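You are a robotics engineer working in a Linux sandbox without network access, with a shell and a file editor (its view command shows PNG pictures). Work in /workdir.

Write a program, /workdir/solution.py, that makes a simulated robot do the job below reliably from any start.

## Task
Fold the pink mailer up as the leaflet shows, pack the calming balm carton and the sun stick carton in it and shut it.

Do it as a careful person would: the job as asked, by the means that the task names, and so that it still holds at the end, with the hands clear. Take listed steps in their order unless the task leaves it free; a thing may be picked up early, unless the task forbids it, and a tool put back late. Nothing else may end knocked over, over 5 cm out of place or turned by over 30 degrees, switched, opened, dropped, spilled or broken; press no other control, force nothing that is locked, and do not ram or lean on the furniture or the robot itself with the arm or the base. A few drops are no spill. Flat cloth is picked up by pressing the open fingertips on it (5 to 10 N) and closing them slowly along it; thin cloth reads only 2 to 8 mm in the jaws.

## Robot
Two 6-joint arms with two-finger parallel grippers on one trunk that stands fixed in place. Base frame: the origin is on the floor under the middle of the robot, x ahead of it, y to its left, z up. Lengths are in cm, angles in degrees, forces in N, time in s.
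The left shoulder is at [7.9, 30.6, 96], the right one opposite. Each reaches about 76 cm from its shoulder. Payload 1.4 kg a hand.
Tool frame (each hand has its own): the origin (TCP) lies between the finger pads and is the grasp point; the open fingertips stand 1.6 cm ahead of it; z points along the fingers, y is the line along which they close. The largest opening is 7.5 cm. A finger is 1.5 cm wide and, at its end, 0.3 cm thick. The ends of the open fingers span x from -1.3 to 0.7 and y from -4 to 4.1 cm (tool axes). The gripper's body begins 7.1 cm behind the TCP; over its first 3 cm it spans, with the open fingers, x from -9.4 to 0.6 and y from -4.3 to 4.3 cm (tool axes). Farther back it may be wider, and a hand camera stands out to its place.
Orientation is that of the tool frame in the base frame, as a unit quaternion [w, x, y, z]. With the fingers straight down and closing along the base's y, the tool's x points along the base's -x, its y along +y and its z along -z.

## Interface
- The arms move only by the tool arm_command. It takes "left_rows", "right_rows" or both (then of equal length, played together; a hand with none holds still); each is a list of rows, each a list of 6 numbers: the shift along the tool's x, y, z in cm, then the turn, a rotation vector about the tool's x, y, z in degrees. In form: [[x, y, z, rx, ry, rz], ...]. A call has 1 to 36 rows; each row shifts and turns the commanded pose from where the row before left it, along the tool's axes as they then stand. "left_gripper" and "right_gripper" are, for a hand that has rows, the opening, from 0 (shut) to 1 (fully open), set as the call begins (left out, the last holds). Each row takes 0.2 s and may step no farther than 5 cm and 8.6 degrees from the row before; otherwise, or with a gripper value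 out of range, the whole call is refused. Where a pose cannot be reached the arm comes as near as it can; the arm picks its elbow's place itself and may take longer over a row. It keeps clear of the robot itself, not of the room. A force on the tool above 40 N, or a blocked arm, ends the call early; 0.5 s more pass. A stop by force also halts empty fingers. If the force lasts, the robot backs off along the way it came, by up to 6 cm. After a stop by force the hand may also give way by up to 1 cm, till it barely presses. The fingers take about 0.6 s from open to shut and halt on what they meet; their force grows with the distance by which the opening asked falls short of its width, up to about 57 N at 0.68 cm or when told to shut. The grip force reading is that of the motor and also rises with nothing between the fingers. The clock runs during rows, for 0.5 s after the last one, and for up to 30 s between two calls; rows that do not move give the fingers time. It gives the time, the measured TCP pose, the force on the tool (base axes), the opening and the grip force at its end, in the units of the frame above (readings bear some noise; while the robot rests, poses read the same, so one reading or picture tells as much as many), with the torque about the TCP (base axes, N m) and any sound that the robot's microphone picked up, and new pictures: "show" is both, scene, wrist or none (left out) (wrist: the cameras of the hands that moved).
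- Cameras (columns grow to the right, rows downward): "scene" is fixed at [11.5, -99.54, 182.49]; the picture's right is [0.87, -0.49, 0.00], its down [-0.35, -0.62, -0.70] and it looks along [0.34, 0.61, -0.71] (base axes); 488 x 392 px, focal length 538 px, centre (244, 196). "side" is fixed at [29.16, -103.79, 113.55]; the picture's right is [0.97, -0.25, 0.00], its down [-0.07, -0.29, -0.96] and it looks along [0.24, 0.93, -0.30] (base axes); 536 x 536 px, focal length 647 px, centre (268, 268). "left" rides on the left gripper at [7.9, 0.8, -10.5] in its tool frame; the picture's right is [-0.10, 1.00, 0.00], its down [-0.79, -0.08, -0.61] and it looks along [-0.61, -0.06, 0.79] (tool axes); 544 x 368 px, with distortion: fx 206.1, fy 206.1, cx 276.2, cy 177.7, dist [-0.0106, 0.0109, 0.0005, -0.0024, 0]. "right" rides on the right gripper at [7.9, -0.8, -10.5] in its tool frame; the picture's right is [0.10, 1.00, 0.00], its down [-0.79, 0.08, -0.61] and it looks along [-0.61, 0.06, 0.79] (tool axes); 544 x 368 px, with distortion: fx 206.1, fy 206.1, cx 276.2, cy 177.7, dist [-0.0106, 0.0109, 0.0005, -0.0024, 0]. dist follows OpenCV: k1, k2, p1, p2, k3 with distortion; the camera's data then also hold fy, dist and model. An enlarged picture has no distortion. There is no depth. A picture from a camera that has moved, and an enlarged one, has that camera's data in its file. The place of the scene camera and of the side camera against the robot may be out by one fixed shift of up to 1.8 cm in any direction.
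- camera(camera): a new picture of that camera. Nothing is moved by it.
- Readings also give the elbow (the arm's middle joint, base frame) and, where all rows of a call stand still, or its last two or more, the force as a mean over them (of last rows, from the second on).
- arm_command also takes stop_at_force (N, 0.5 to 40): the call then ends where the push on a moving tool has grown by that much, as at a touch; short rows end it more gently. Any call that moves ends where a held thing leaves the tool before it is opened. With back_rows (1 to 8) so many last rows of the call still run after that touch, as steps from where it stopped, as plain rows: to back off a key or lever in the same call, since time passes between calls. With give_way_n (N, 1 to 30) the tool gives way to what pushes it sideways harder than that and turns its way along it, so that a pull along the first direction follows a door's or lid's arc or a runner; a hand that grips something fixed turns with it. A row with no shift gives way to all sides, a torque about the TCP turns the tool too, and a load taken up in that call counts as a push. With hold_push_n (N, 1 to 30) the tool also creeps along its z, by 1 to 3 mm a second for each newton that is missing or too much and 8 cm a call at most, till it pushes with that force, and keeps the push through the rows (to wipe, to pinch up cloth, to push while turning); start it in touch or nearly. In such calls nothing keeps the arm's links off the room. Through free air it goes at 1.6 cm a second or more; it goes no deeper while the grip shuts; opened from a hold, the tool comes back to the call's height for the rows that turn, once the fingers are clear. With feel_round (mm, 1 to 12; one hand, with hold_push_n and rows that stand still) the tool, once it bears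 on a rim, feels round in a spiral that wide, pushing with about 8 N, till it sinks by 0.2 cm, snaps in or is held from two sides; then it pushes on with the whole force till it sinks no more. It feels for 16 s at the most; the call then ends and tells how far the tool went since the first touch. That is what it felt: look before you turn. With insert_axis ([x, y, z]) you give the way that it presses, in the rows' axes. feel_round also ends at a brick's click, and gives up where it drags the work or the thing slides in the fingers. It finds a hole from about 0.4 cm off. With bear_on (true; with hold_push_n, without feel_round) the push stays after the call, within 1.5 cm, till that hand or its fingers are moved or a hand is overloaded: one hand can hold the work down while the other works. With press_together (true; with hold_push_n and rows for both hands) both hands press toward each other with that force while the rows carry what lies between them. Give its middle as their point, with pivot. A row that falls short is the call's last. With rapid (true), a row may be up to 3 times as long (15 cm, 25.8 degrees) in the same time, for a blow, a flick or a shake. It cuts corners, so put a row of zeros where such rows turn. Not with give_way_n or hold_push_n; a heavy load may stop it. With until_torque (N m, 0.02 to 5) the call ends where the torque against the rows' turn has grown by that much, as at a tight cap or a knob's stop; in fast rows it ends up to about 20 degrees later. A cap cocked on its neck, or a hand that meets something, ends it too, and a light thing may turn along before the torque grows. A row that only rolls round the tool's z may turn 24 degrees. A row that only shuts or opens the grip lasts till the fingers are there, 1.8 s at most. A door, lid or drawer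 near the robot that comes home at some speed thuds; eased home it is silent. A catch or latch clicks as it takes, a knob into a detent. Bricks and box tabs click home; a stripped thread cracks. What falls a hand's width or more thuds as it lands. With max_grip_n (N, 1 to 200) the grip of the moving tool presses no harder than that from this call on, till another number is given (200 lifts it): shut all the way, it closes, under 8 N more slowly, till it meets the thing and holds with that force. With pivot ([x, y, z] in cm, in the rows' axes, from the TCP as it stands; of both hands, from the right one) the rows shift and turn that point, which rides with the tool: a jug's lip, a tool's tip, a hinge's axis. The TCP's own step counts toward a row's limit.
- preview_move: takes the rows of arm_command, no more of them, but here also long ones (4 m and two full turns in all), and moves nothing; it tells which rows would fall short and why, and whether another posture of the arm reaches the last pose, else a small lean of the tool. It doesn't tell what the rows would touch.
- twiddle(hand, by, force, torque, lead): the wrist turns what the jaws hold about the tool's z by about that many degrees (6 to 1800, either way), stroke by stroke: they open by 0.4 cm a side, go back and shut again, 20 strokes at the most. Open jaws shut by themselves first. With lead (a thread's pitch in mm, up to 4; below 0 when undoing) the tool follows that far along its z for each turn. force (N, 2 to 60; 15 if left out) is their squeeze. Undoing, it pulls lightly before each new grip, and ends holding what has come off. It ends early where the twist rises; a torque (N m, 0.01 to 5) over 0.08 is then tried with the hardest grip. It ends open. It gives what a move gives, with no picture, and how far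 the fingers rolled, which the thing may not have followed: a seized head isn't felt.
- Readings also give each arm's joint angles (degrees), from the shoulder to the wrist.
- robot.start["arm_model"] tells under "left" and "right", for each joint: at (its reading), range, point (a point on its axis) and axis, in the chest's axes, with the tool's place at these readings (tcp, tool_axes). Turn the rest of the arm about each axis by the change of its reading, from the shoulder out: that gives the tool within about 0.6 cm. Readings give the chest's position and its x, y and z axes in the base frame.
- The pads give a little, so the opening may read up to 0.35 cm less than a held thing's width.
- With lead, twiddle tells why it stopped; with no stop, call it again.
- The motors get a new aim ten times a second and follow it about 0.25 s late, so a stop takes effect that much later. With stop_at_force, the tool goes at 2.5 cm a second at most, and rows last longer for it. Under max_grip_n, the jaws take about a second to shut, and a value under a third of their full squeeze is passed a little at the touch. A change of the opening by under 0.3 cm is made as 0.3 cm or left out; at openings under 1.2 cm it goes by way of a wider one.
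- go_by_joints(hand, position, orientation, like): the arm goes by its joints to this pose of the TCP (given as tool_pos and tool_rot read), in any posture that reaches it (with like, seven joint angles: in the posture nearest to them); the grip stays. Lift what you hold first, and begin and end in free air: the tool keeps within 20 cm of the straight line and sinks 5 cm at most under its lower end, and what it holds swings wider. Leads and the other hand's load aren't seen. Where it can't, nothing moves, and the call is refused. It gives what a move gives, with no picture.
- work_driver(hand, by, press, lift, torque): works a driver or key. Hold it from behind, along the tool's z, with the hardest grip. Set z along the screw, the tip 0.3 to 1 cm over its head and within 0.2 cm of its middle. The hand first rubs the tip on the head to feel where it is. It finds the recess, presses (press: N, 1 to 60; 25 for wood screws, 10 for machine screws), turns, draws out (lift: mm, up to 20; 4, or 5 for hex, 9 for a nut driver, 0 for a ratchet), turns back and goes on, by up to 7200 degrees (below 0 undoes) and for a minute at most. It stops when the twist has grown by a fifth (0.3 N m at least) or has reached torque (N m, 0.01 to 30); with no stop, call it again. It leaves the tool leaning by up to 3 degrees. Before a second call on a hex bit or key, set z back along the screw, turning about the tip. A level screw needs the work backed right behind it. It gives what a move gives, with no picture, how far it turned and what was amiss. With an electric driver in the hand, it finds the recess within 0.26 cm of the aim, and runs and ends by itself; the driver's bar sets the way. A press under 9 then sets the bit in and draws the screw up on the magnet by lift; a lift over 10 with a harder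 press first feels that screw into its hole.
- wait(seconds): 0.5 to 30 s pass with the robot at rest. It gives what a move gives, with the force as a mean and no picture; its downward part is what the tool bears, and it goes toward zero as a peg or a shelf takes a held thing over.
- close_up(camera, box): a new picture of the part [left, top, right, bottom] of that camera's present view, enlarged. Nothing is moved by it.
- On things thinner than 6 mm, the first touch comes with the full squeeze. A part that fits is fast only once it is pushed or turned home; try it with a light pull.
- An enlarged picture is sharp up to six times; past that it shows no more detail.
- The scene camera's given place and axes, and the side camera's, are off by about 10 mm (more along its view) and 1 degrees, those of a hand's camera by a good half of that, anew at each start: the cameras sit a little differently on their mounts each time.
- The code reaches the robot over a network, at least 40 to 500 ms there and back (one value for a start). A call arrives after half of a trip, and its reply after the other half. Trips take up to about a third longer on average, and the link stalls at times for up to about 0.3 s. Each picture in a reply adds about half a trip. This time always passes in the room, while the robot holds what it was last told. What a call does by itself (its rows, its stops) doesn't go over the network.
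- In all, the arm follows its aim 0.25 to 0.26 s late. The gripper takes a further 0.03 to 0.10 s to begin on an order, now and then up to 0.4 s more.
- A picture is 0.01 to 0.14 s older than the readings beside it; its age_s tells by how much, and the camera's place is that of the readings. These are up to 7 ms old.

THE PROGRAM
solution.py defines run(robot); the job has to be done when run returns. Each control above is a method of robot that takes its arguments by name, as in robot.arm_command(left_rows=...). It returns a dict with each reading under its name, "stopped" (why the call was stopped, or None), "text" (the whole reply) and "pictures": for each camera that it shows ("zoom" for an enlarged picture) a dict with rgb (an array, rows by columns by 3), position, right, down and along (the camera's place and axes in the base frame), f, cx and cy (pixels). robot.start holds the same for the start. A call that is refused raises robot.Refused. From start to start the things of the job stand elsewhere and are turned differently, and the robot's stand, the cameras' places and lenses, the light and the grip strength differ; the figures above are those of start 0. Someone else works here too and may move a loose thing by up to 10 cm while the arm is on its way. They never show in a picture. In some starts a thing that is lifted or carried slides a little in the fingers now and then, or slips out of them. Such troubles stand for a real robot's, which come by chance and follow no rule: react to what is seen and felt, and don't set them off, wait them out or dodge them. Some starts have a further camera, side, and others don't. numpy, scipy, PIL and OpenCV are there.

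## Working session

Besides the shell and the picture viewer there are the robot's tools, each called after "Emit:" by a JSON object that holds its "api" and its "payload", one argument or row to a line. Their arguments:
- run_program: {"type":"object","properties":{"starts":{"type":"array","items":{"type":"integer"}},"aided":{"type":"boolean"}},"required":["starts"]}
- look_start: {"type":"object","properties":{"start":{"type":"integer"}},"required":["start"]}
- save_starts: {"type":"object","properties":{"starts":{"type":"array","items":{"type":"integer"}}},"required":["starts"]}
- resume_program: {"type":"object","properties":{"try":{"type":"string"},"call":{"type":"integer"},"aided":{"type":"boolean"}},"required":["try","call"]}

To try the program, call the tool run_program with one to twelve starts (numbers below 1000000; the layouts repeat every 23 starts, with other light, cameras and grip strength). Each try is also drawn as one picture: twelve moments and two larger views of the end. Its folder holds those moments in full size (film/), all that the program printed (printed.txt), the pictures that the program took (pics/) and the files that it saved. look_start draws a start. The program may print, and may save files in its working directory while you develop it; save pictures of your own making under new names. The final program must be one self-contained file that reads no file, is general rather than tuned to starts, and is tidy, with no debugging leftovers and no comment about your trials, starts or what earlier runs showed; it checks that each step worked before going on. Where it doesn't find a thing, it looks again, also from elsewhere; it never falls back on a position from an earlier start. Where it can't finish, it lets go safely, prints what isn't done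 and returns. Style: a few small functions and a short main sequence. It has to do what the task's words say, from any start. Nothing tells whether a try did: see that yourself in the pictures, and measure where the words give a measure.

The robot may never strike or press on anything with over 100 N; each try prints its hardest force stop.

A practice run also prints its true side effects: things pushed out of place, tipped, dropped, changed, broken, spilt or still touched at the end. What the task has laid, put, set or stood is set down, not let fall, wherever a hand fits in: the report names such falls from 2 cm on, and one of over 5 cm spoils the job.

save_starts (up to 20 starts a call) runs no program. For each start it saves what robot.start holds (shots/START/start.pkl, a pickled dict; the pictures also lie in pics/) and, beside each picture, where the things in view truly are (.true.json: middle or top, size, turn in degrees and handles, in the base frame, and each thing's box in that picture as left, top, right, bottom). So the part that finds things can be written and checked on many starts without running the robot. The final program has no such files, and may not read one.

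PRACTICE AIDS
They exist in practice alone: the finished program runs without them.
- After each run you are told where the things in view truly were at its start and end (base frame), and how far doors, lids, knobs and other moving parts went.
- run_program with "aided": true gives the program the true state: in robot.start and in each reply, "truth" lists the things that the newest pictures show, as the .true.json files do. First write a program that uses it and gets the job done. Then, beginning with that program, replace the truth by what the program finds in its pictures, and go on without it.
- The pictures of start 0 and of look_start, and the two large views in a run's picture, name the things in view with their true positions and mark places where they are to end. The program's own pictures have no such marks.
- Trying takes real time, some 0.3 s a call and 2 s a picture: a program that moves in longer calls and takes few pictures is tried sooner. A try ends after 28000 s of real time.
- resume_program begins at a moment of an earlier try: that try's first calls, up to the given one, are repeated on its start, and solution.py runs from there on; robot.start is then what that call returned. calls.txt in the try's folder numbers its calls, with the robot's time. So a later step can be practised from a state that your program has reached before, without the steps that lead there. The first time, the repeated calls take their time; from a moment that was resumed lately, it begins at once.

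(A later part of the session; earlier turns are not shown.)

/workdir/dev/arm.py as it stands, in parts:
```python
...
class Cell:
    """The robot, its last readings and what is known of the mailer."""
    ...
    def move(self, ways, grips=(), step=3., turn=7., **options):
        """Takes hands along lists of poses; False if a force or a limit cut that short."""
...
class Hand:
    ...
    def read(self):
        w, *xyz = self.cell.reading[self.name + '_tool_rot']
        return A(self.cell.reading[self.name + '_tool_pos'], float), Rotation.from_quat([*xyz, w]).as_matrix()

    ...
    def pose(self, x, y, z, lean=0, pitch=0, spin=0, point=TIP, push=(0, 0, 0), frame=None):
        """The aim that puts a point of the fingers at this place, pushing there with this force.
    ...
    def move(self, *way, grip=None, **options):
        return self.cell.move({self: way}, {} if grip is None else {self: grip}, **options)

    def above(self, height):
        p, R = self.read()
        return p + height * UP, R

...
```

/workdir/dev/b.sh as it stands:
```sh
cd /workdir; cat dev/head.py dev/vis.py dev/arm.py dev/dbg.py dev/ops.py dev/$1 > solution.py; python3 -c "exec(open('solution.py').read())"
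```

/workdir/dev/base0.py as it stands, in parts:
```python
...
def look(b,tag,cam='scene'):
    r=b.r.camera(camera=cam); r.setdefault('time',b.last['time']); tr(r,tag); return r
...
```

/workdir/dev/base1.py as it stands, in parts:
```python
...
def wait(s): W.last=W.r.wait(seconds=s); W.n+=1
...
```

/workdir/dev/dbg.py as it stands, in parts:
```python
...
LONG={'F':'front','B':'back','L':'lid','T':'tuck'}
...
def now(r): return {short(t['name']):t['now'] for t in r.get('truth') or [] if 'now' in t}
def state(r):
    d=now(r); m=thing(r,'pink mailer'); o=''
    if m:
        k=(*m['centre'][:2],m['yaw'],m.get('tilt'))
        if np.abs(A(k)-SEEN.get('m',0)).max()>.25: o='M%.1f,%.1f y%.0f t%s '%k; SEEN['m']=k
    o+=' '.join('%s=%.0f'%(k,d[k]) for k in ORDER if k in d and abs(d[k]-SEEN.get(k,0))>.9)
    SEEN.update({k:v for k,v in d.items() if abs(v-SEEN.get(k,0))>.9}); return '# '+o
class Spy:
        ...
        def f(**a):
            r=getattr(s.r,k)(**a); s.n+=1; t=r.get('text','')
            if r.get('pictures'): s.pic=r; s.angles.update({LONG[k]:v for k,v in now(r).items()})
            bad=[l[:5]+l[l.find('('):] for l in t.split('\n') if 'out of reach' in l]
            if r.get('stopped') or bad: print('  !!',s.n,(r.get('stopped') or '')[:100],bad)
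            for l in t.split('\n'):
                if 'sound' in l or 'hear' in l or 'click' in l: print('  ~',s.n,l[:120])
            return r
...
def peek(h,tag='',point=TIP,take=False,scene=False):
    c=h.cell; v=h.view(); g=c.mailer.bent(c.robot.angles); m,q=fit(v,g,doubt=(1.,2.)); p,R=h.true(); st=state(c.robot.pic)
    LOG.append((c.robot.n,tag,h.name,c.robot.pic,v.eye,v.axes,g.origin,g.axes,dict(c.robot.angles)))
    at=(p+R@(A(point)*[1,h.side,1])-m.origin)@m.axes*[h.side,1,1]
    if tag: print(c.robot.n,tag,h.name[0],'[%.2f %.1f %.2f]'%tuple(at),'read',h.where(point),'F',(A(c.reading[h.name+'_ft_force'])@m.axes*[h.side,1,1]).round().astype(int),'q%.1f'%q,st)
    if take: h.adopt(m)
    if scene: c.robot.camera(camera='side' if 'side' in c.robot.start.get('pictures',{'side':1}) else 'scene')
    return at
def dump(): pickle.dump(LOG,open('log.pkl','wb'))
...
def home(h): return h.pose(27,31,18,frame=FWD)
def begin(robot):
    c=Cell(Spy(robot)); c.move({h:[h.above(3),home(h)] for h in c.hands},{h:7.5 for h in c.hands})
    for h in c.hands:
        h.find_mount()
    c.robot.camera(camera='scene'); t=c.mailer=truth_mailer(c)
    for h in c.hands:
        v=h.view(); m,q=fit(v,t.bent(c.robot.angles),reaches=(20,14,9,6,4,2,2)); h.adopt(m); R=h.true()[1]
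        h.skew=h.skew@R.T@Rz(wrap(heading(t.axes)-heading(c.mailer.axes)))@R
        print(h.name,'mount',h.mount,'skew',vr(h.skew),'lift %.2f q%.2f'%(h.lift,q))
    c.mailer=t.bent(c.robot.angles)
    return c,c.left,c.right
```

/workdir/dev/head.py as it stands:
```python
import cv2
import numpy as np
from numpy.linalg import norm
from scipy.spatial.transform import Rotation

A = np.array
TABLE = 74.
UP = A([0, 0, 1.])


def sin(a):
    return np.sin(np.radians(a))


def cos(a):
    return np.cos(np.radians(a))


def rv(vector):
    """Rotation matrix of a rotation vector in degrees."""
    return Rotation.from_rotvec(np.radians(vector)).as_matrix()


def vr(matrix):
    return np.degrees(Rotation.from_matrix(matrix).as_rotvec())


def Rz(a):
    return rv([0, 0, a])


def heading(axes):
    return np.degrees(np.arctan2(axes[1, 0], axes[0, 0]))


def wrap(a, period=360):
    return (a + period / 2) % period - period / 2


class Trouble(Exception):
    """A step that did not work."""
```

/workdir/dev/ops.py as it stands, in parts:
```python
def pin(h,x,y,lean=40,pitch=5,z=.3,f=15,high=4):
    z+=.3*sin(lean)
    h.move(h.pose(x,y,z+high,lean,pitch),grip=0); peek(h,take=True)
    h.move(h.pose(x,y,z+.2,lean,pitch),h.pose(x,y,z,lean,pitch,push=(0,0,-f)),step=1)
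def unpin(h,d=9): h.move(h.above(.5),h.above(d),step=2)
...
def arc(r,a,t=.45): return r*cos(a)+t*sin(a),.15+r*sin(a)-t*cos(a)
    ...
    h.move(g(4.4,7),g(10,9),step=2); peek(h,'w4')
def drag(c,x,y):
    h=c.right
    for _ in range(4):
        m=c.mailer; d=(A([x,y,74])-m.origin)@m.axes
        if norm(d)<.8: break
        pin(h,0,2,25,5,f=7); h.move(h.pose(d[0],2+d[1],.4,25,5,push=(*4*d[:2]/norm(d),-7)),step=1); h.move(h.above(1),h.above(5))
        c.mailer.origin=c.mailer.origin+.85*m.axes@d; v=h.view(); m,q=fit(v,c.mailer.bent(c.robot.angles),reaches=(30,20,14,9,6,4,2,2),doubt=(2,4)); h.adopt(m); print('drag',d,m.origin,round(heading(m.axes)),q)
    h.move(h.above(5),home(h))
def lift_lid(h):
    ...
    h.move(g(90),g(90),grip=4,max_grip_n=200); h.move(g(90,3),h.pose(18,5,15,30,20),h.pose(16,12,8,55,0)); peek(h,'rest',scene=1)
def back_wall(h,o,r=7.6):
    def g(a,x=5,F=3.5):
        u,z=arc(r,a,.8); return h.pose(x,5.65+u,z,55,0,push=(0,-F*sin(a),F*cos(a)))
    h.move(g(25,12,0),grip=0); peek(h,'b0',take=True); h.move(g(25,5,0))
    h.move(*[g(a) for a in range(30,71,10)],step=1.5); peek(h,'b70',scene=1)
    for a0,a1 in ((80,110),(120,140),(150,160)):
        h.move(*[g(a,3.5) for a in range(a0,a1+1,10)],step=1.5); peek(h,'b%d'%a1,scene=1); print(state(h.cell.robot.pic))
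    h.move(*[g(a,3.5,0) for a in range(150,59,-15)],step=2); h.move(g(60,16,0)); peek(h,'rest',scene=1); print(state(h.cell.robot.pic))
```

```bash
cd /workdir
python3 - <<'E'
s=open('/workdir/dev/ops.py').read()
s=s.replace("z=.3,f=15,high=4):","z=.3,f=15,high=4,side=(0,0)):").replace("push=(0,0,-f)),step=1)","push=(0,0,-f)),h.pose(x,y,z,lean,pitch,push=(*side,-f)),step=1)")
s=s.replace("pin(h,0,2,25,5,f=7); h.move(h.pose(d[0],2+d[1],.4,25,5,push=(*4*d[:2]/norm(d),-7)),step=1)","pin(h,0,y0,25,pitch,f=7); h.move(h.pose(d[0],y0+d[1],.4,25,pitch,push=(*5*d[:2]/norm(d),-7)),step=1)").replace("def drag(c,x,y):","def drag(c,x,y,y0=2,pitch=5):")
a=s.index("    for a0,a1 in ((80,110)")
s=s[:a]+'''    h.move(*[g(a,4) for a in range(80,141,10)],g(143,4,5.5),step=1.5); peek(h,'b140',scene=1); print(state(h.cell.robot.pic))
    h.cell.robot.wait(seconds=30); peek(h,'held')
    h.move(*[g(a,4,0) for a in range(135,59,-15)],step=2); h.move(g(60,16,0)); peek(h,'rest',scene=1); print(state(h.cell.robot.pic))
def front_wall(h,x=5.5,push=9,lead=6,end=90):
    T=(.65,3.75,1.85); g=lambda y,z,F=(0,0):h.pose(x,y,z,25,9,90,T,(0,*F)); L=6.2
    h.move(g(-12.7,9),g(-12.7,1.5),grip=7.5); peek(h,'',T,True)
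    h.move(g(-12.7,.5),g(-12.7,-.1,(0,-3)),g(-11.85,-.1,(2,-3)),g(-11.85,-.1,(push+1,-2)),step=.6); peek(h,'push',T)
    h.move(*[g(-5.65-L*cos(a),L*sin(a),(push*cos(a)+lead*sin(a),-push*sin(a)+lead*cos(a))) for a in range(0,end+1,10)],step=1); peek(h,'end',T)
    h.move(g(-7,9),g(-13,9),step=2); peek(h,'rest',T)
    def g(a,F=4.5,r=5.2):
        u,z=arc(r,a,.45); return h.pose(x,-5.65-u,z,25,25,90,push=(0,F*sin(a),F*cos(a)))
    h.move(g(60,0,10),g(15,0,8),grip=0); peek(h,'f0',take=True); h.move(g(15,0))
    h.move(*[g(a) for a in range(20,91,10)],step=1.5); peek(h,'f90')
    h.move(*[g(a) for a in range(100,141,10)],g(143,8),step=1.5); peek(h,'f140')
    h.cell.robot.wait(seconds=30); peek(h,'held')
    h.move(*[g(a,0) for a in range(135,59,-15)],g(60,0,12),step=2); peek(h,'rest',scene=1); print(state(h.cell.robot.pic))
'''
open('/workdir/dev/ops.py','w').write(s)
E
cat > dev/e16.py <<'E'
def run(robot):
    c,L,R=begin(robot); drag(c,39,2)
    pin(L,6,-2.8,48,15,f=20); lift_lid(R); back_wall(R,L); L.move(L.above(.5),L.pose(18,-4,12,48,15))
    c.move({x:[home(x)] for x in c.hands}); print('resume',c.robot.n)
    L.move(L.pose(10,-3,12,45,20)); pin(L,3,-1.5,45,20,f=20,side=(0,-4)); R.move(R.pose(16,-8,12,25,9,90)); front_wall(R); L.move(L.above(.5),L.pose(18,-1,14,48,15))
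    R.move(R.pose(20,-8,14,25,9,90));c.move({x:[home(x)] for x in c.hands}); c.robot.wait(seconds=30); c.robot.camera(camera='side'); print(state(c.robot.pic))
    dump()
E
sh dev/b.sh e16.py
```

```text
(no output)
```

Emit:
{"api": "resume_program", "payload": {
  "try": "027_start21",
  "call": 58,
  "aided": true
}}

```text
start 21: the program ran to its end; ended at 298 s after 84 calls; force stops 0; side effects: none; picture: runs/030_start21/film.png
truly, at the start (base frame, cm): pink mailer middle [33.1, 8.2, 74.1], turned -102.0 degrees; calming balm carton middle [50.4, 34.7, 74.9], turned -177.0 degrees; pink mailer inside top [33.5, 8.1, 74.3], turned -102.0 degrees; sun stick carton middle [37.8, -24.7, 74.9], turned 82.0 degrees; pink mailer right wall top middle [29.8, -7.0, 74.1], turned to 0.0 degrees (shut 90.0, open 0.0); pink mailer right outer wall middle [30.6, -3.6, 74.1], turned to -0.0 degrees (shut 90.0, open 0.0); pink mailer right inner wall middle [29.1, -10.3, 74.1], turned to 0.0 degrees (shut 90.0, open 0.0); pink mailer right front ear middle [22.3, -0.7, 74.1], turned to -0.0 degrees (shut 90.0, open 0.0); pink mailer right back ear middle [39.2, -4.4, 74.1], turned to 0.0 degrees (shut 90.0, open 0.0); pink mailer front wall middle [24.6, 10.0, 74.1], turned to 0.0 degrees (shut 90.0, open 0.0); pink mailer back wall middle [41.7, 6.3, 74.1], turned to -0.0 degrees (shut 90.0, open 0.0); pink mailer right lid wing middle [48.1, -5.4, 74.1], turned to 0.0 degrees (shut 90.0, open 0.0); pink mailer lid middle [50.2, 4.4, 74.1], turned to -0.0 degrees (shut 90.0, open 0.0); pink mailer left front ear middle [27.0, 20.8, 74.1], turned to -0.0 degrees (shut 90.0, open 0.0); pink mailer left outer wall middle [35.7, 19.9, 74.1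], turned to -0.0 degrees (shut 90.0, open 0.0); pink mailer left back ear middle [43.9, 17.1, 74.1], turned to 0.0 degrees (shut 90.0, open 0.0)
truly, at the end (base frame, cm): pink mailer middle [37.2, 4.4, 74.1], turned -109.0 degrees; calming balm carton middle [50.4, 34.7, 74.9], turned -177.0 degrees; pink mailer inside top [37.5, 4.3, 74.3], turned -109.0 degrees; sun stick carton middle [37.8, -24.7, 74.9], turned 82.0 degrees; pink mailer left front ear middle [32.7, 17.7, 74.2], turned to 1.1 degrees (shut 90.0, open 0.0); pink mailer right inner wall middle [30.8, -13.4, 74.2], turned to -0.0 degrees (shut 90.0, open 0.0); pink mailer left inner wall middle [43.5, 22.2, 74.2], turned to -0.0 degrees (shut 90.0, open 0.0); pink mailer left wall top middle [42.3, 19.0, 74.2], turned to -0.0 degrees (shut 90.0, open 0.0); pink mailer left lid wing middle [46.5, 9.3, 86.1], turned to 89.4 degrees (shut 90.0, open 0.0); pink mailer right lid wing middle [41.4, -5.3, 86.1], turned to 88.7 degrees (shut 90.0, open 0.0); pink mailer left outer wall middle [41.2, 15.7, 74.2], turned to 0.0 degrees (shut 90.0, open 0.0); pink mailer right wall top middle [32.0, -10.2, 74.2], turned to -0.0 degrees (shut 90.0, open 0.0); pink mailer right back ear middle [40.0, -8.2, 76.9], turned to -6.5 degrees (shut 90.0, open 0.0); pink mailer left back ear middle [47.3, 12.5, 76.9], turned to -6.5 degrees (shut 90.0, open 0.0); pink mailer right outer wall middle [33.1, -6.9, 74.2], turned to 0.1 degrees (shut 90.0, open 0.0); pink mailer front wall middle [28.9, 7.3, 74.2], turned to 0.1 degrees (shut 90.0, open 0.0)
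truly, parts that move: pink mailer right wall top turns from 90 (shut) to 0 (open) degrees: 0 at the start, -0.1 to 0 on the way, -0 at the end; pink mailer right outer wall turns from 90 (shut) to 0 (open) degrees: -0 at the start, -0 to 0.2 on the way, 0.1 at the end; pink mailer right inner wall turns from 90 (shut) to 0 (open) degrees: 0 at the start, -0.1 to 0 on the way, -0 at the end; pink mailer right front ear turns from 90 (shut) to 0 (open) degrees: -0 at the start, -0 to -0 on the way, 0 at the end; pink mailer right back ear turns from 90 (shut) to 0 (open) degrees: 0 at the start, -17.8 to 0 on the way, -6.5 at the end; pink mailer front wall turns from 90 (shut) to 0 (open) degrees: 0 at the start, 0 to 1.6 on the way, 0.1 at the end; pink mailer back wall turns from 90 (shut) to 0 (open) degrees: -0 at the start, -0 to 142.8 on the way, 71.2 at the end; pink mailer right lid wing turns from 90 (shut) to 0 (open) degrees: 0 at the start, 0 to 91 on the way, 88.7 at the end
left mount [-0.8 -0.3  1.3] skew [-1.9 -0.1  2.2] lift 0.12 q0.80
right mount [-0.1 -0.4  1.8] skew [ 1.3 -0.2  2.9] lift 0.41 q0.92
drag [4.9 7.  0. ] [37.9  4.2 73.9] -99 0.9326424870466321
drag [2.  1.5 0. ] [39.2  2.6 74. ] -99 0.8888888888888888
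  !! 23  ["right(row 11: the arm can't take that pose from this posture; short by 0.9 cm and 0.0 degrees)"]
27 grip r [7.77 17.1 2.12] read [ 7.8 16.9  2.1] F [ 2 -2  0] q0.9 # B=1 L=-1
0.25
29 l40 r [7.63 13.9 7.78] read [ 8.3 12.9  8.4] F [ 0  2 -3] q0.8 # M38.8,1.8 y-102 t2 F=2 B=30 L=-0 rG=89 lFE=2 lO=2
32 l90 r [7.04 4.9 11.65] read [ 8.7  3.5 11.2] F [ 1  3 -1] q0.5 # M38.2,1.5 y-105 t1 B=75 rG=86 lBE=-1
36 rest r [13.85 14.3 8.21] read [16.  11.6  7.8] F [ 0 -3  0] q0.7 # M38.2,1.5 y-105 t0 B=26 rG=89 lO=1
39 b0 r [9.88 15.0 2.86] read [12.1 12.5  2.6] F [ 0 -2  1] q0.8 # 
42 b70 r [5.79 7.7 5.61] read [5.5 7.7 5.9] F [2 1 0] q0.7 # M38.4,1.5 y-104 t0 B=81 L=1
45 b140 r [4.45 0.7 5.05] read [4.2 0.4 4.9] F [3 4 5] q0.8 # M38.3,1.5 y-105 t0 B=141 L=4 lBE=-12 rBE=-12
# 
48 held r [4.42 0.7 5.10] read [4.2 0.4 4.9] F [3 4 5] q0.8 # B=143 lBE=-18 rBE=-18
51 rest r [15.92 9.6 5.79] read [16.1  9.9  5.6] F [-1  0 -1] q0.7 # B=85 lBE=-7 rBE=-7
# 
resume 54
63 push r [6.23 -11.9 -0.06] read [  6.3 -11.4  -0.2] F [  4 -10   8] q0.8 # 
65 end r [8.43 -4.4 3.89] read [ 8.3 -2.8  3.7] F [ 2 -1  0] q0.7 # M38.1,3.3 y-108 t0 F=0
67 rest r [5.05 -13.9 8.85] read [  5.5 -13.1   8.7] F [-1  1 -1] q0.8 # 
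  !! 68  ["right(row 4: the arm would meet the robot's body; short by 2.4 cm and 0.0 degrees)"]
69 f0 r [5.34 -11.8 8.78] read [  5.6 -11.1   8.6] F [1 0 0] q0.7 # 
72 f90 r [5.97 -4.3 5.58] read [ 5.9 -3.9  5.8] F [1 0 0] q0.7 # 
74 f140 r [7.96 -1.2 2.06] read [ 8.  -0.6  2.1] F [0 0 0] q0.7 # 
76 held r [8.00 -1.2 2.02] read [ 8.  -0.6  2.1] F [0 0 0] q0.7 # 
78 rest r [5.58 -12.1 9.87] read [  5.7 -12.1   9.9] F [-1 -1 -2] q0.8 # 
# 
# M37.2,4.4 y-109 t0 lG=89
```

```bash
cd /workdir
head -2 runs/030_start21/calls.txt; sed -n '108,114p' runs/030_start21/calls.txt
cat > dev/e17.py <<'E'
def test(h,lean,pitch,push,lead=6,x=4.5,top=(0,10,20,28)):
    T=(.65 if lean>3 else .05,3.75,1.85); g=lambda y,z,F=(0,0):h.pose(x,y,z,lean,pitch,90,T,(0,*F)); L=6.2
    def rel():
        p=peek(h,'',T); a=now(h.cell.robot.pic)['F']; d=p-[0,-5.65,.15]; F=A(h.cell.reading[h.name+'_ft_force'])@h.cell.mailer.axes*[h.side,1,1]
        return '%.0f:%.1f %.2f,%.2f(%.0f,%.0f,%.0f)'%(a,p[0],-d[1]*cos(a)+d[2]*sin(a)-L,d[2]*cos(a)+d[1]*sin(a)+.15,*F)
    h.move(g(-12.7,3),g(-12.7,1.5),grip=7.5); peek(h,'',T,True)
    h.move(g(-12.7,.5),g(-12.7,-.1,(0,-3)),g(-11.85,-.1,(2,-3)),g(-11.85,-.1,(push+1,-2)),step=.6); out=[rel()]
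    for a in top:
        h.move(g(-5.65-L*cos(a),L*sin(a),(push*cos(a)+lead*sin(a),-push*sin(a)+lead*cos(a))),step=.7); out+=[rel()]
    print((lean,pitch,push),*out,state(h.cell.robot.pic)); h.move(g(-13.5,3))
def run(robot):
    c,L,R=begin(robot); drag(c,43,2,-2,25); print('resume',c.robot.n)
    L.move(L.pose(10,-3,12,45,20)); pin(L,0,-1.5,50,20,f=24,side=(0,-3)); R.move(R.pose(16,-10,12,25,9,90))
    for k in ((25,9,8),(25,16,8),(10,9,8),(10,16,8),(0,12,8)): test(R,*k,top=(0,10,20))
    R.move(R.above(8)); L.move(L.above(.5),L.pose(18,-1,14,48,15))
    dump()
E
sh dev/b.sh e17.py
```

```text
1 3.2 s arm_command
2 3.4 s camera
108 186.1 s arm_command
109 186.2 s camera
110 186.6 s camera
111 189.2 s arm_command
112 191.8 s arm_command
113 194.1 s arm_command
114 195.6 s arm_command
```

Emit:
{"api": "resume_program", "payload": {
  "try": "030_start21",
  "call": 112,
  "aided": true
}}

```text
start 21: the program ran to its end; ended at 315 s after 93 calls; force stops 0; side effects: none; picture: runs/031_start21/film.png
truly, at the start (base frame, cm): pink mailer middle [33.1, 8.2, 74.1], turned -102.0 degrees; calming balm carton middle [50.4, 34.7, 74.9], turned -177.0 degrees; pink mailer inside top [33.5, 8.1, 74.3], turned -102.0 degrees; sun stick carton middle [37.8, -24.7, 74.9], turned 82.0 degrees; pink mailer right wall top middle [29.8, -7.0, 74.1], turned to 0.0 degrees (shut 90.0, open 0.0); pink mailer right outer wall middle [30.6, -3.6, 74.1], turned to -0.0 degrees (shut 90.0, open 0.0); pink mailer right inner wall middle [29.1, -10.3, 74.1], turned to 0.0 degrees (shut 90.0, open 0.0); pink mailer right front ear middle [22.3, -0.7, 74.1], turned to -0.0 degrees (shut 90.0, open 0.0); pink mailer right back ear middle [39.2, -4.4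, 74.1], turned to 0.0 degrees (shut 90.0, open 0.0); pink mailer front wall middle [24.6, 10.0, 74.1], turned to 0.0 degrees (shut 90.0, open 0.0); pink mailer back wall middle [41.7, 6.3, 74.1], turned to -0.0 degrees (shut 90.0, open 0.0); pink mailer right lid wing middle [48.1, -5.4, 74.1], turned to 0.0 degrees (shut 90.0, open 0.0); pink mailer lid middle [50.2, 4.4, 74.1], turned to -0.0 degrees (shut 90.0, open 0.0); pink mailer left front ear middle [27.0, 20.8, 74.1], turned to -0.0 degrees (shut 90.0, open 0.0); pink mailer left outer wall middle [35.7, 19.9, 74.1], turned to -0.0 degrees (shut 90.0, open 0.0); pink mailer left back ear middle [43.9, 17.1, 74.1], turned to 0.0 degrees (shut 90.0, open 0.0)
truly, at the end (base frame, cm): pink mailer middle [47.3, 6.2, 74.1], turned -111.0 degrees; calming balm carton middle [50.4, 34.7, 74.9], turned -177.0 degrees; pink mailer inside top [47.7, 6.1, 74.3], turned -111.0 degrees; sun stick carton middle [37.8, -24.7, 74.9], turned 82.0 degrees; pink mailer right front ear middle [35.3, -1.0, 74.2], turned to -0.0 degrees (shut 90.0, open 0.0); pink mailer right outer wall middle [43.0, -5.0, 74.2], turned to 0.0 degrees (shut 90.0, open 0.0); pink mailer right wall top middle [41.8, -8.3, 74.2], turned to -0.1 degrees (shut 90.0, open 0.0); pink mailer front wall middle [39.1, 9.3, 74.2], turned to 0.5 degrees (shut 90.0, open 0.0); pink mailer left lid wing middle [57.2, 10.9, 86.0], turned to 86.4 degrees (shut 90.0, open 0.0); pink mailer right inner wall middle [40.6, -11.5, 74.2], turned to -0.0 degrees (shut 90.0, open 0.0); pink mailer left wall top middle [52.8, 20.7, 74.2], turned to 0.0 degrees (shut 90.0, open 0.0); pink mailer left outer wall middle [51.5, 17.4, 74.2], turned to 0.1 degrees (shut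 90.0, open 0.0); pink mailer right back ear middle [49.9, -6.5, 76.9], turned to -6.5 degrees (shut 90.0, open 0.0); pink mailer left inner wall middle [54.0, 23.9, 74.2], turned to 0.0 degrees (shut 90.0, open 0.0); pink mailer left back ear middle [57.7, 14.0, 76.9], turned to -6.5 degrees (shut 90.0, open 0.0); pink mailer left front ear middle [43.1, 19.6, 74.2], turned to 1.0 degrees (shut 90.0, open 0.0)
truly, parts that move: pink mailer right wall top turns from 90 (shut) to 0 (open) degrees: 0 at the start, -0.1 to 0 on the way, -0.1 at the end; pink mailer right outer wall turns from 90 (shut) to 0 (open) degrees: -0 at the start, -0 to 0.2 on the way, 0 at the end; pink mailer right inner wall turns from 90 (shut) to 0 (open) degrees: 0 at the start, -0.1 to 0 on the way, -0 at the end; pink mailer right front ear turns from 90 (shut) to 0 (open) degrees: -0 at the start, -0 to -0 on the way, -0 at the end; pink mailer right back ear turns from 90 (shut) to 0 (open) degrees: 0 at the start, -17.8 to 0 on the way, -6.5 at the end; pink mailer front wall turns from 90 (shut) to 0 (open) degrees: 0 at the start, 0 to 8 on the way, 0.5 at the end; pink mailer back wall turns from 90 (shut) to 0 (open) degrees: -0 at the start, -0 to 142.8 on the way, 70.3 at the end; pink mailer right lid wing turns from 90 (shut) to 0 (open) degrees: 0 at the start, 0 to 97.5 on the way, 88.3 at the end
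left mount [-0.8 -0.3  1.3] skew [-2.  0.  3.] lift 0.21 q0.59
right mount [-0.  -0.4  1.9] skew [ 1.1 -0.   3.6] lift 0.37 q0.55
drag [1.  6.4 0. ] [43.9  3.2 74. ] -103 0.8929889298892989
drag [ 1.4 -0.6  0. ] [43.8  3.3 74. ] -103 0.8587360594795539
drag [ 1.5 -0.4  0. ] [43.7  3.3 74.1] -103 0.8838951310861424
drag [ 1.4 -0.4  0. ] [43.8  3.1 74. ] -103 0.8592057761732852
resume 31
(25, 9, 8) 1:5.3 -0.03,-0.04(3,-10,5) 2:5.2 0.01,-0.08(2,-6,-2) 5:5.3 -0.04,-0.08(4,-9,-1) 0:3.1 -5.96,3.71(-0,0,-1) # 
(25, 16, 8) 0:5.0 -0.00,0.09(3,-11,6) 1:4.9 0.01,0.03(2,-8,0) 2:4.9 0.00,0.02(3,-9,-2) 0:3.4 -6.34,3.84(-0,-1,-2) # 
(10, 9, 8) 0:4.8 0.04,-0.07(2,-10,3) 2:4.9 -0.03,-0.03(4,-9,-2) 8:4.9 0.02,-0.03(2,-8,-1) 0:3.5 -6.10,3.47(-0,1,0) # 
(10, 16, 8) 0:4.7 -0.03,0.07(1,-9,4) 1:4.7 -0.00,0.01(4,-9,-2) 1:4.4 -4.28,1.79(1,2,-1) 1:3.1 -6.27,3.97(-2,1,-1) # 
(0, 12, 8) 0:4.7 0.03,-0.08(4,-11,4) 4:4.7 0.01,-0.07(1,-8,-2) 0:3.8 -5.56,2.92(3,-2,1) 0:3.6 -6.23,3.31(-0,1,1) # 
  !! 92  ['right(row 1: the arm would meet the other arm; short by 1.2 cm and 0.0 degrees)']
```

```bash
cd /workdir
python3 - <<'E'
s=open('/workdir/dev/ops.py').read()
s=s[:s.index('def front_wall')]+'''def tip_back(h,by):
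    B=h.cell.robot.angles['back']; u,z=arc(15.3,B,-.3)
    return h.pose(2.5,5.65+u+by*sin(B),z-by*cos(B),15,35)
def front_wall(h,o,x=2.8):
    c=h.cell
    def g(a,F=4.5,r=5.,down=0):
        u,z=arc(r,a,.45); return h.pose(x,-5.65-u,z,20,38,90,push=(0,F*sin(a+down),F*cos(a+down)))
    h.move(g(55,0,12),g(10,0,8.5),grip=0); peek(h,'f0',take=True)
    o.move(o.pose(6,-2,20,15,35),tip_back(o,-2),grip=0); o.move(tip_back(o,4),step=1); peek(o,'tip',scene=1); print(state(c.robot.pic))
    h.move(g(7,0,8),g(12,0,4.7),step=1); peek(h,'under')
    o.move(tip_back(o,-3),step=1.5); o.move(o.pose(4,-1,12,25,25)); pin(o,5,-.5,48,10,f=22); peek(h,'pinned',take=True)
    h.move(*[g(a) for a in range(20,121,10)],g(122,4.5,down=20),step=1.5); peek(h,'f120')
    o.move(o.above(.6),o.pose(16,1,9,48,10),step=2); peek(h,'free',take=True)
    for a,F in ((135,5),(150,5),(160,6),(170,7),(172,10)):
        h.move(g(a,F,down=(180-a)/3),step=1); peek(h,'f%d'%a)
    h.move(*[g(a,0) for a in range(150,59,-15)],g(60,0,12),step=2); peek(h,'rest',scene=1); print(state(h.cell.robot.pic))
'''
open('/workdir/dev/ops.py','w').write(s)
E
cat > dev/e17.py <<'E'
def run(robot):
    c,L,R=begin(robot); print(c.robot.angles['back'])
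    R.move(R.pose(12,-10,14,20,30,60)); front_wall(R,L); c.move({x:[x.above(6),home(x)] for x in c.hands}); c.robot.wait(seconds=30); c.robot.camera(camera='side'); print(state(c.robot.pic))
    dump()
E
sh dev/b.sh e17.py
```

```text
(no output)
```

Emit:
{"api": "resume_program", "payload": {
  "try": "031_start21",
  "call": 143,
  "aided": true
}}

```text
start 21: the program crashed; ended at 238 s after 6 calls; force stops 0; side effects: none; picture: runs/032_start21/film.png
truly, at the start (base frame, cm): pink mailer middle [33.1, 8.2, 74.1], turned -102.0 degrees; calming balm carton middle [50.4, 34.7, 74.9], turned -177.0 degrees; pink mailer inside top [33.5, 8.1, 74.3], turned -102.0 degrees; sun stick carton middle [37.8, -24.7, 74.9], turned 82.0 degrees; pink mailer right wall top middle [29.8, -7.0, 74.1], turned to 0.0 degrees (shut 90.0, open 0.0); pink mailer right outer wall middle [30.6, -3.6, 74.1], turned to -0.0 degrees (shut 90.0, open 0.0); pink mailer right inner wall middle [29.1, -10.3, 74.1], turned to 0.0 degrees (shut 90.0, open 0.0); pink mailer right front ear middle [22.3, -0.7, 74.1], turned to -0.0 degrees (shut 90.0, open 0.0); pink mailer right back ear middle [39.2, -4.4, 74.1], turned to 0.0 degrees (shut 90.0, open 0.0); pink mailer front wall middle [24.6, 10.0, 74.1], turned to 0.0 degrees (shut 90.0, open 0.0); pink mailer back wall middle [41.7, 6.3, 74.1], turned to -0.0 degrees (shut 90.0, open 0.0); pink mailer right lid wing middle [48.1, -5.4, 74.1], turned to 0.0 degrees (shut 90.0, open 0.0); pink mailer lid middle [50.2, 4.4, 74.1], turned to -0.0 degrees (shut 90.0, open 0.0); pink mailer left front ear middle [27.0, 20.8, 74.1], turned to -0.0 degrees (shut 90.0, open 0.0); pink mailer left outer wall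 middle [35.7, 19.9, 74.1], turned to -0.0 degrees (shut 90.0, open 0.0); pink mailer left back ear middle [43.9, 17.1, 74.1], turned to 0.0 degrees (shut 90.0, open 0.0)
truly, at the end (base frame, cm): pink mailer middle [43.7, 2.6, 74.1], turned -102.0 degrees; calming balm carton middle [50.4, 34.7, 74.9], turned -177.0 degrees; pink mailer inside top [44.1, 2.5, 74.3], turned -102.0 degrees; sun stick carton middle [37.8, -24.7, 74.9], turned 82.0 degrees; pink mailer left front ear middle [37.7, 15.2, 74.2], turned to 1.1 degrees (shut 90.0, open 0.0); pink mailer right inner wall middle [39.7, -15.9, 74.2], turned to -0.0 degrees (shut 90.0, open 0.0); pink mailer right wall top middle [40.4, -12.5, 74.2], turned to -0.0 degrees (shut 90.0, open 0.0); pink mailer left inner wall middle [47.8, 21.1, 74.2], turned to -0.0 degrees (shut 90.0, open 0.0); pink mailer left wall top middle [47.1, 17.7, 74.2], turned to -0.0 degrees (shut 90.0, open 0.0); pink mailer left outer wall middle [46.3, 14.3, 74.2], turned to 0.0 degrees (shut 90.0, open 0.0); pink mailer right lid wing middle [48.9, -6.5, 86.1], turned to 88.4 degrees (shut 90.0, open 0.0); pink mailer right outer wall middle [41.2, -9.1, 74.2], turned to 0.0 degrees (shut 90.0, open 0.0); pink mailer right front ear middle [32.9, -6.3, 74.2], turned to -0.0 degrees (shut 90.0, open 0.0); pink mailer left lid wing middle [52.2, 8.6, 86.1], turned to 90.6 degrees (shut 90.0, open 0.0); pink mailer right back ear middle [48.0, -9.6, 76.9], turned to -6.5 degrees (shut 90.0, open 0.0); pink mailer front wall middle [35.2, 4.5, 74.2], turned to 0.9 degrees (shut 90.0, open 0.0)
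truly, parts that move: pink mailer right wall top turns from 90 (shut) to 0 (open) degrees: 0 at the start, -0.1 to 0 on the way, -0 at the end; pink mailer right outer wall turns from 90 (shut) to 0 (open) degrees: -0 at the start, -0 to 0.1 on the way, 0 at the end; pink mailer right inner wall turns from 90 (shut) to 0 (open) degrees: 0 at the start, 0 to 0 on the way, -0 at the end; pink mailer right front ear turns from 90 (shut) to 0 (open) degrees: -0 at the start, -0 to -0 on the way, -0 at the end; pink mailer right back ear turns from 90 (shut) to 0 (open) degrees: 0 at the start, -6.6 to 0 on the way, -6.5 at the end; pink mailer front wall turns from 90 (shut) to 0 (open) degrees: 0 at the start, 0 to 1 on the way, 0.9 at the end; pink mailer back wall turns from 90 (shut) to 0 (open) degrees: -0 at the start, -0 to 72.8 on the way, 72.7 at the end; pink mailer right lid wing turns from 90 (shut) to 0 (open) degrees: 0 at the start, 0 to 97.5 on the way, 88.4 at the end
left mount [-0.7 -0.3  1.3] skew [-1.9 -0.   2.3] lift 0.18 q0.66
right mount [-0.  -0.4  1.8] skew [ 0.8 -0.1  2.7] lift 0.08 q0.64
Traceback (most recent call last):
  File "solution.py", line 510, in run
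    c,L,R=begin(robot); print(c.robot.angles['back'])
                              ~~~~~~~~~~~~~~^^^^^^^^
KeyError: 'back'
```

```bash
cd /workdir; python3 - <<'E'
s=open('dev/dbg.py').read()
s=s.replace("def begin(robot):\n    c=Cell(Spy(robot));","def begin(robot,**known):\n    c=Cell(Spy(robot)); c.robot.angles={**{LONG[k]:v for k,v in known.items()},**c.robot.angles};")
open('dev/dbg.py','w').write(s)
E
sed -i "s/c,L,R=begin(robot); print(c.robot.angles\['back'\])/c,L,R=begin(robot,B=72,lG=90,rG=90)/" dev/e17.py; sh dev/b.sh e17.py
```

```text
(no output)
```

Emit:
{"api": "resume_program", "payload": {
  "try": "031_start21",
  "call": 143,
  "aided": true
}}

```text
start 21: the program ran to its end; ended at 311 s after 41 calls; force stops 0; side effects: none; picture: runs/033_start21/film.png
truly, at the start (base frame, cm): pink mailer middle [33.1, 8.2, 74.1], turned -102.0 degrees; calming balm carton middle [50.4, 34.7, 74.9], turned -177.0 degrees; pink mailer inside top [33.5, 8.1, 74.3], turned -102.0 degrees; sun stick carton middle [37.8, -24.7, 74.9], turned 82.0 degrees; pink mailer right wall top middle [29.8, -7.0, 74.1], turned to 0.0 degrees (shut 90.0, open 0.0); pink mailer right outer wall middle [30.6, -3.6, 74.1], turned to -0.0 degrees (shut 90.0, open 0.0); pink mailer right inner wall middle [29.1, -10.3, 74.1], turned to 0.0 degrees (shut 90.0, open 0.0); pink mailer right front ear middle [22.3, -0.7, 74.1], turned to -0.0 degrees (shut 90.0, open 0.0); pink mailer right back ear middle [39.2, -4.4, 74.1], turned to 0.0 degrees (shut 90.0, open 0.0); pink mailer front wall middle [24.6, 10.0, 74.1], turned to 0.0 degrees (shut 90.0, open 0.0); pink mailer back wall middle [41.7, 6.3, 74.1], turned to -0.0 degrees (shut 90.0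, open 0.0); pink mailer right lid wing middle [48.1, -5.4, 74.1], turned to 0.0 degrees (shut 90.0, open 0.0); pink mailer lid middle [50.2, 4.4, 74.1], turned to -0.0 degrees (shut 90.0, open 0.0); pink mailer left front ear middle [27.0, 20.8, 74.1], turned to -0.0 degrees (shut 90.0, open 0.0); pink mailer left outer wall middle [35.7, 19.9, 74.1], turned to -0.0 degrees (shut 90.0, open 0.0); pink mailer left back ear middle [43.9, 17.1, 74.1], turned to 0.0 degrees (shut 90.0, open 0.0)
truly, at the end (base frame, cm): pink mailer middle [48.7, 1.6, 74.1], turned -90.0 degrees; calming balm carton middle [50.4, 34.7, 74.9], turned -177.0 degrees; pink mailer inside top [49.1, 1.6, 74.3], turned -90.0 degrees; sun stick carton middle [37.8, -24.7, 74.9], turned 82.0 degrees; pink mailer left inner wall middle [48.6, 20.6, 74.2], turned to -0.0 degrees (shut 90.0, open 0.0); pink mailer left wall top middle [48.6, 17.1, 74.2], turned to -0.0 degrees (shut 90.0, open 0.0); pink mailer left outer wall middle [48.6, 13.6, 74.2], turned to 0.2 degrees (shut 90.0, open 0.0); pink mailer left front ear middle [41.6, 12.6, 76.8], turned to 1.1 degrees (shut 90.0, open 0.0); pink mailer left lid wing middle [57.9, 9.4, 85.7], turned to 90.6 degrees (shut 90.0, open 0.0); pink mailer left back ear middle [55.9, 12.7, 76.7], turned to -5.4 degrees (shut 90.0, open 0.0); pink mailer front wall middle [41.5, 1.6, 76.9], turned to 61.6 degrees (shut 90.0, open 0.0); pink mailer right front ear middle [41.6, -9.4, 76.8], turned to -0.0 degrees (shut 90.0, open 0.0); pink mailer lid middle [59.9, 1.7, 84.5], turned to -0.2 degrees (shut 90.0, open 0.0); pink mailer back wall middle [55.8, 1.7, 76.9], turned to 61.7 degrees (shut 90.0, open 0.0); pink mailer tuck flap middle [63.9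, 1.7, 91.8], turned to 0.1 degrees (shut 90.0, open 0.0); pink mailer right outer wall middle [48.7, -10.4, 74.2], turned to 0.0 degrees (shut 90.0, open 0.0)
truly, parts that move: pink mailer right wall top turns from 90 (shut) to 0 (open) degrees: 0 at the start, 0 to 0 on the way, -0 at the end; pink mailer right outer wall turns from 90 (shut) to 0 (open) degrees: -0 at the start, -0 to -0 on the way, 0 at the end; pink mailer right inner wall turns from 90 (shut) to 0 (open) degrees: 0 at the start, 0 to 0 on the way, 0 at the end; pink mailer right front ear turns from 90 (shut) to 0 (open) degrees: -0 at the start, -0 to -0 on the way, -0 at the end; pink mailer right back ear turns from 90 (shut) to 0 (open) degrees: 0 at the start, -6.5 to 0 on the way, -4.8 at the end; pink mailer front wall turns from 90 (shut) to 0 (open) degrees: 0 at the start, 0 to 115.6 on the way, 61.6 at the end; pink mailer back wall turns from 90 (shut) to 0 (open) degrees: -0 at the start, -0 to 72.7 on the way, 61.7 at the end; pink mailer right lid wing turns from 90 (shut) to 0 (open) degrees: 0 at the start, 0 to 88.4 on the way, 88.4 at the end
left mount [-0.7 -0.3  1.3] skew [-1.9  0.2  2.3] lift 0.26 q0.78
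right mount [-0.  -0.4  1.8] skew [0.7 0.4 2.8] lift 0.19 q0.70
9 f0 r [3.58 -13.5 0.94] read [  2.6 -13.9   1.5] F [0 0 2] q0.6 # M43.7,2.6 y-102 t0 B=73 rG=88 lFE=1 rBE=-6
12 tip l [2.21 13.5 13.41] read [ 2.3 13.5 13.5] F [ 0 -2  0] q0.0 # M43.9,2.6 y-102 t11 B=70 lG=91 lBE=-6
# 
15 under r [3.07 -11.4 1.01] read [  3.1 -10.4   0.8] F [ 2 -1  2] q0.2 # 
21 pinned r [3.03 -11.4 0.51] read [  2.3 -12.1   0.4] F [ 0 -1 -2] q0.8 # M43.9,2.6 y-102 t0 F=15 B=45 lBE=-5
23 f120 r [3.20 -4.2 4.26] read [ 3.2 -3.8  4.3] F [ 0 -3  4] q0.8 # F=116 rBE=-5
25 free r [3.77 -4.1 3.90] read [ 3.5 -3.5  4.3] F [ 1 -1  0] q0.3 # M47.3,1.7 y-91 t3 F=64 B=58
27 f135 r [3.97 -3.1 2.03] read [ 4.3 -2.7  2.6] F [ 1 -1  1] q0.2 # M48.4,1.6 y-90 t1 B=60
29 f150 r [4.53 -2.2 1.27] read [ 4.7 -2.4  1. ] F [ 1 -1  0] q0.2 # M48.6,1.5 y-89 t0 F=62
31 f160 r [5.41 -3.0 -0.50] read [ 5.  -2.4 -0.2] F [1 0 1] q0.3 # 
33 f170 r [5.40 -2.9 -0.43] read [ 4.9 -2.5 -0.4] F [ 2 -4 10] q0.3 # 
35 f172 r [5.40 -2.9 -0.28] read [ 4.9 -2.5 -0.5] F [ 4 -7 14] q0.3 # 
37 rest r [4.01 -13.4 8.74] read [  3.  -12.1   9.9] F [-2  2 -1] q0.4 # M48.7,1.6 y-90 t0 B=62
# 
  !! 39  ['left (row 1: joint 4 at its end (1 is at the shoulder); short by 1.1 cm and 0.0 degrees)']
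#
```

```bash
cd /workdir
python3 - <<'E'
s=open('/workdir/dev/ops.py').read()
a=s.index("def back_wall"); b=s.index("def tip_back")
s=s[:a]+'''def back_wall(h,o,r=7.4):
    def g(a,x=5,F=3.5):
        u,z=arc(r,a,.45+.35*sin(a)); return h.pose(x,5.65+u,z,55,0,push=(0,-F*sin(a),F*cos(a)))
    h.move(g(25,12,0),grip=0); peek(h,'b0',take=True); h.move(g(25,5,0))
    h.move(*[g(a,np.interp(a,(90,130),(5,2))) for a in range(30,141,10)],step=1.5); peek(h,'b140',scene=1); print(state(h.cell.robot.pic))
    for a,F in ((150,4),(160,5),(168,6),(170,9)):
        h.move(g(a,2,F),step=1); peek(h,'b%d'%a)
    h.move(*[g(a,3,0) for a in range(150,59,-15)],step=2); h.move(g(60,16,0)); peek(h,'rest',scene=1); print(state(h.cell.robot.pic))
'''+s[b:]
s=s.replace("def front_wall(h,o,x=2.8):","def front_wall(h,o,x=-2.6):")
a=s.index("    o.move(tip_back(o,-3)"); b=s.index("    for a,F in ((135,5)")
s=s[:a]+'''    o.move(tip_back(o,-3),step=1.5); o.move(o.pose(5,-2,15,20,35),o.pose(13,0,10,50,28)); pin(o,7,2.6,50,28,f=24,high=2); peek(h,'pinned',take=True)
    h.move(*[g(a) for a in range(20,121,10)],step=1.5); peek(h,'f120')
'''+s[b:].replace(",down=(180-a)/3","").replace("(135,5),","(140,5),")
open('/workdir/dev/ops.py','w').write(s)
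E
cat > dev/e16.py <<'E'
def run(robot):
    c,L,R=begin(robot); drag(c,38.5,2)
    pin(L,2,-2,48,20,f=24); lift_lid(R); unpin(L,3); pin(L,10.5,-2.8,45,15,f=24,high=3); back_wall(R,L); L.move(L.above(.5),L.pose(18,-4,12,48,15))
    c.move({x:[home(x)] for x in c.hands}); print('resume',c.robot.n)
    c.robot.wait(seconds=30); c.robot.camera(camera='side'); print(state(c.robot.pic))
    dump()
E
sh dev/b.sh e16.py
```

```text
(no output)
```

Emit:
{"api": "resume_program", "payload": {
  "try": "027_start21",
  "call": 58,
  "aided": true
}}

```text
start 21: the program ran to its end; ended at 213 s after 69 calls; force stops 0; side effects: none; picture: runs/034_start21/film.png
truly, at the start (base frame, cm): pink mailer middle [33.1, 8.2, 74.1], turned -102.0 degrees; calming balm carton middle [50.4, 34.7, 74.9], turned -177.0 degrees; pink mailer inside top [33.5, 8.1, 74.3], turned -102.0 degrees; sun stick carton middle [37.8, -24.7, 74.9], turned 82.0 degrees; pink mailer right wall top middle [29.8, -7.0, 74.1], turned to 0.0 degrees (shut 90.0, open 0.0); pink mailer right outer wall middle [30.6, -3.6, 74.1], turned to -0.0 degrees (shut 90.0, open 0.0); pink mailer right inner wall middle [29.1, -10.3, 74.1], turned to 0.0 degrees (shut 90.0, open 0.0); pink mailer right front ear middle [22.3, -0.7, 74.1], turned to -0.0 degrees (shut 90.0, open 0.0); pink mailer right back ear middle [39.2, -4.4, 74.1], turned to 0.0 degrees (shut 90.0, open 0.0); pink mailer front wall middle [24.6, 10.0, 74.1], turned to 0.0 degrees (shut 90.0, open 0.0); pink mailer back wall middle [41.7, 6.3, 74.1], turned to -0.0 degrees (shut 90.0, open 0.0); pink mailer right lid wing middle [48.1, -5.4, 74.1], turned to 0.0 degrees (shut 90.0, open 0.0); pink mailer lid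 middle [50.2, 4.4, 74.1], turned to -0.0 degrees (shut 90.0, open 0.0); pink mailer left front ear middle [27.0, 20.8, 74.1], turned to -0.0 degrees (shut 90.0, open 0.0); pink mailer left outer wall middle [35.7, 19.9, 74.1], turned to -0.0 degrees (shut 90.0, open 0.0); pink mailer left back ear middle [43.9, 17.1, 74.1], turned to 0.0 degrees (shut 90.0, open 0.0)
truly, at the end (base frame, cm): pink mailer middle [37.4, 4.6, 74.2], turned -104.0 degrees; calming balm carton middle [50.4, 34.7, 74.9], turned -177.0 degrees; pink mailer inside top [37.8, 4.5, 74.3], turned -104.0 degrees; sun stick carton middle [37.8, -24.7, 74.9], turned 82.0 degrees; pink mailer left lid wing middle [43.6, 11.2, 86.1], turned to 86.0 degrees (shut 90.0, open 0.0); pink mailer left front ear middle [31.7, 17.4, 74.2], turned to 1.4 degrees (shut 90.0, open 0.0); pink mailer left inner wall middle [42.0, 23.0, 74.2], turned to -0.0 degrees (shut 90.0, open 0.0); pink mailer right inner wall middle [32.8, -13.7, 74.2], turned to 0.1 degrees (shut 90.0, open 0.0); pink mailer left wall top middle [41.2, 19.6, 74.2], turned to 0.3 degrees (shut 90.0, open 0.0); pink mailer left outer wall middle [40.3, 16.3, 74.1], turned to -0.0 degrees (shut 90.0, open 0.0); pink mailer right wall top middle [33.6, -10.4, 74.2], turned to 0.1 degrees (shut 90.0, open 0.0); pink mailer right lid wing middle [39.7, -3.9, 86.1], turned to 89.1 degrees (shut 90.0, open 0.0); pink mailer left back ear middle [46.2, 13.7, 77.1], turned to -9.1 degrees (shut 90.0, open 0.0); pink mailer right back ear middle [40.9, -7.5, 77.1], turned to -9.1 degrees (shut 90.0, open 0.0); pink mailer right outer wall middle [34.5, -7.0, 74.2], turned to 0.0 degrees (shut 90.0, open 0.0); pink mailer tuck flap middle [44.5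, 2.8, 94.1], turned to 0.1 degrees (shut 90.0, open 0.0)
truly, parts that move: pink mailer right wall top turns from 90 (shut) to 0 (open) degrees: 0 at the start, 0 to 0.1 on the way, 0.1 at the end; pink mailer right outer wall turns from 90 (shut) to 0 (open) degrees: -0 at the start, -0.3 to 0.1 on the way, 0 at the end; pink mailer right inner wall turns from 90 (shut) to 0 (open) degrees: 0 at the start, 0 to 0.1 on the way, 0.1 at the end; pink mailer right front ear turns from 90 (shut) to 0 (open) degrees: -0 at the start, -0 to -0 on the way, 0 at the end; pink mailer right back ear turns from 90 (shut) to 0 (open) degrees: 0 at the start, -23.1 to 0.1 on the way, -9.1 at the end; pink mailer front wall turns from 90 (shut) to 0 (open) degrees: 0 at the start, 0 to 0 on the way, 0 at the end; pink mailer back wall turns from 90 (shut) to 0 (open) degrees: -0 at the start, -0 to 147 on the way, 84.4 at the end; pink mailer right lid wing turns from 90 (shut) to 0 (open) degrees: 0 at the start, 0 to 91 on the way, 89.1 at the end
left mount [-0.8 -0.3  1.3] skew [-1.9 -0.2  2.2] lift 0.12 q0.85
right mount [ 0.  -0.4  1.8] skew [ 1.3 -0.2  2.9] lift 0.46 q0.91
drag [5.  6.5 0. ] [37.5  4.3 73.8] -100 0.9322916666666666
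drag [2.2 1.4 0. ] [38.5  3.  74. ] -99 0.915929203539823
drag [1.  0.1 0. ] [38.7  2.6 74.1] -99 0.9090909090909091
33 grip r [7.83 17.3 2.45] read [ 7.8 17.2  2.5] F [0 0 0] q0.9 # rG=90
0.25
35 l40 r [7.76 13.2 8.76] read [ 7.7 13.1  8.8] F [-1  2 -3] q0.8 # B=36
38 l90 r [7.67 5.0 11.40] read [ 8.5  3.9 11.2] F [1 6 0] q0.9 # M38.2,1.7 y-103 t0 B=75 L=4 lG=86
42 rest r [14.14 13.5 8.11] read [15.9 12.   7.9] F [ 0 -2  0] q0.8 # B=26 L=-1
49 b0 r [12.02 13.2 3.18] read [11.8 12.7  3. ] F [-1  1  0] q0.7 # 
52 b140 r [2.65 1.6 4.97] read [2.3 1.4 4.9] F [0 5 2] q0.9 # B=136 L=1 lFE=1 lBE=-2 rBE=-2
# 
55 b150 r [2.26 1.3 4.73] read [1.9 1.2 4.6] F [2 3 7] q0.9 # B=139 lBE=-6 rBE=-5
57 b160 r [1.75 1.1 4.54] read [1.4 0.9 4.3] F [3 6 7] q1.0 # B=142 lBE=-11 rBE=-11
59 b168 r [1.34 0.9 4.32] read [1.  0.8 4. ] F [ 3  3 10] q1.0 # B=144 lBE=-16 rBE=-16
61 b170 r [1.10 1.1 3.78] read [0.9 0.5 3.6] F [ 6  2 16] q0.9 # B=147 lBE=-23 rBE=-23
64 rest r [15.63 10.3 5.93] read [15.9 10.1  5.7] F [0 0 1] q0.3 # lBE=-9 rBE=-9
# 
resume 67
#
```

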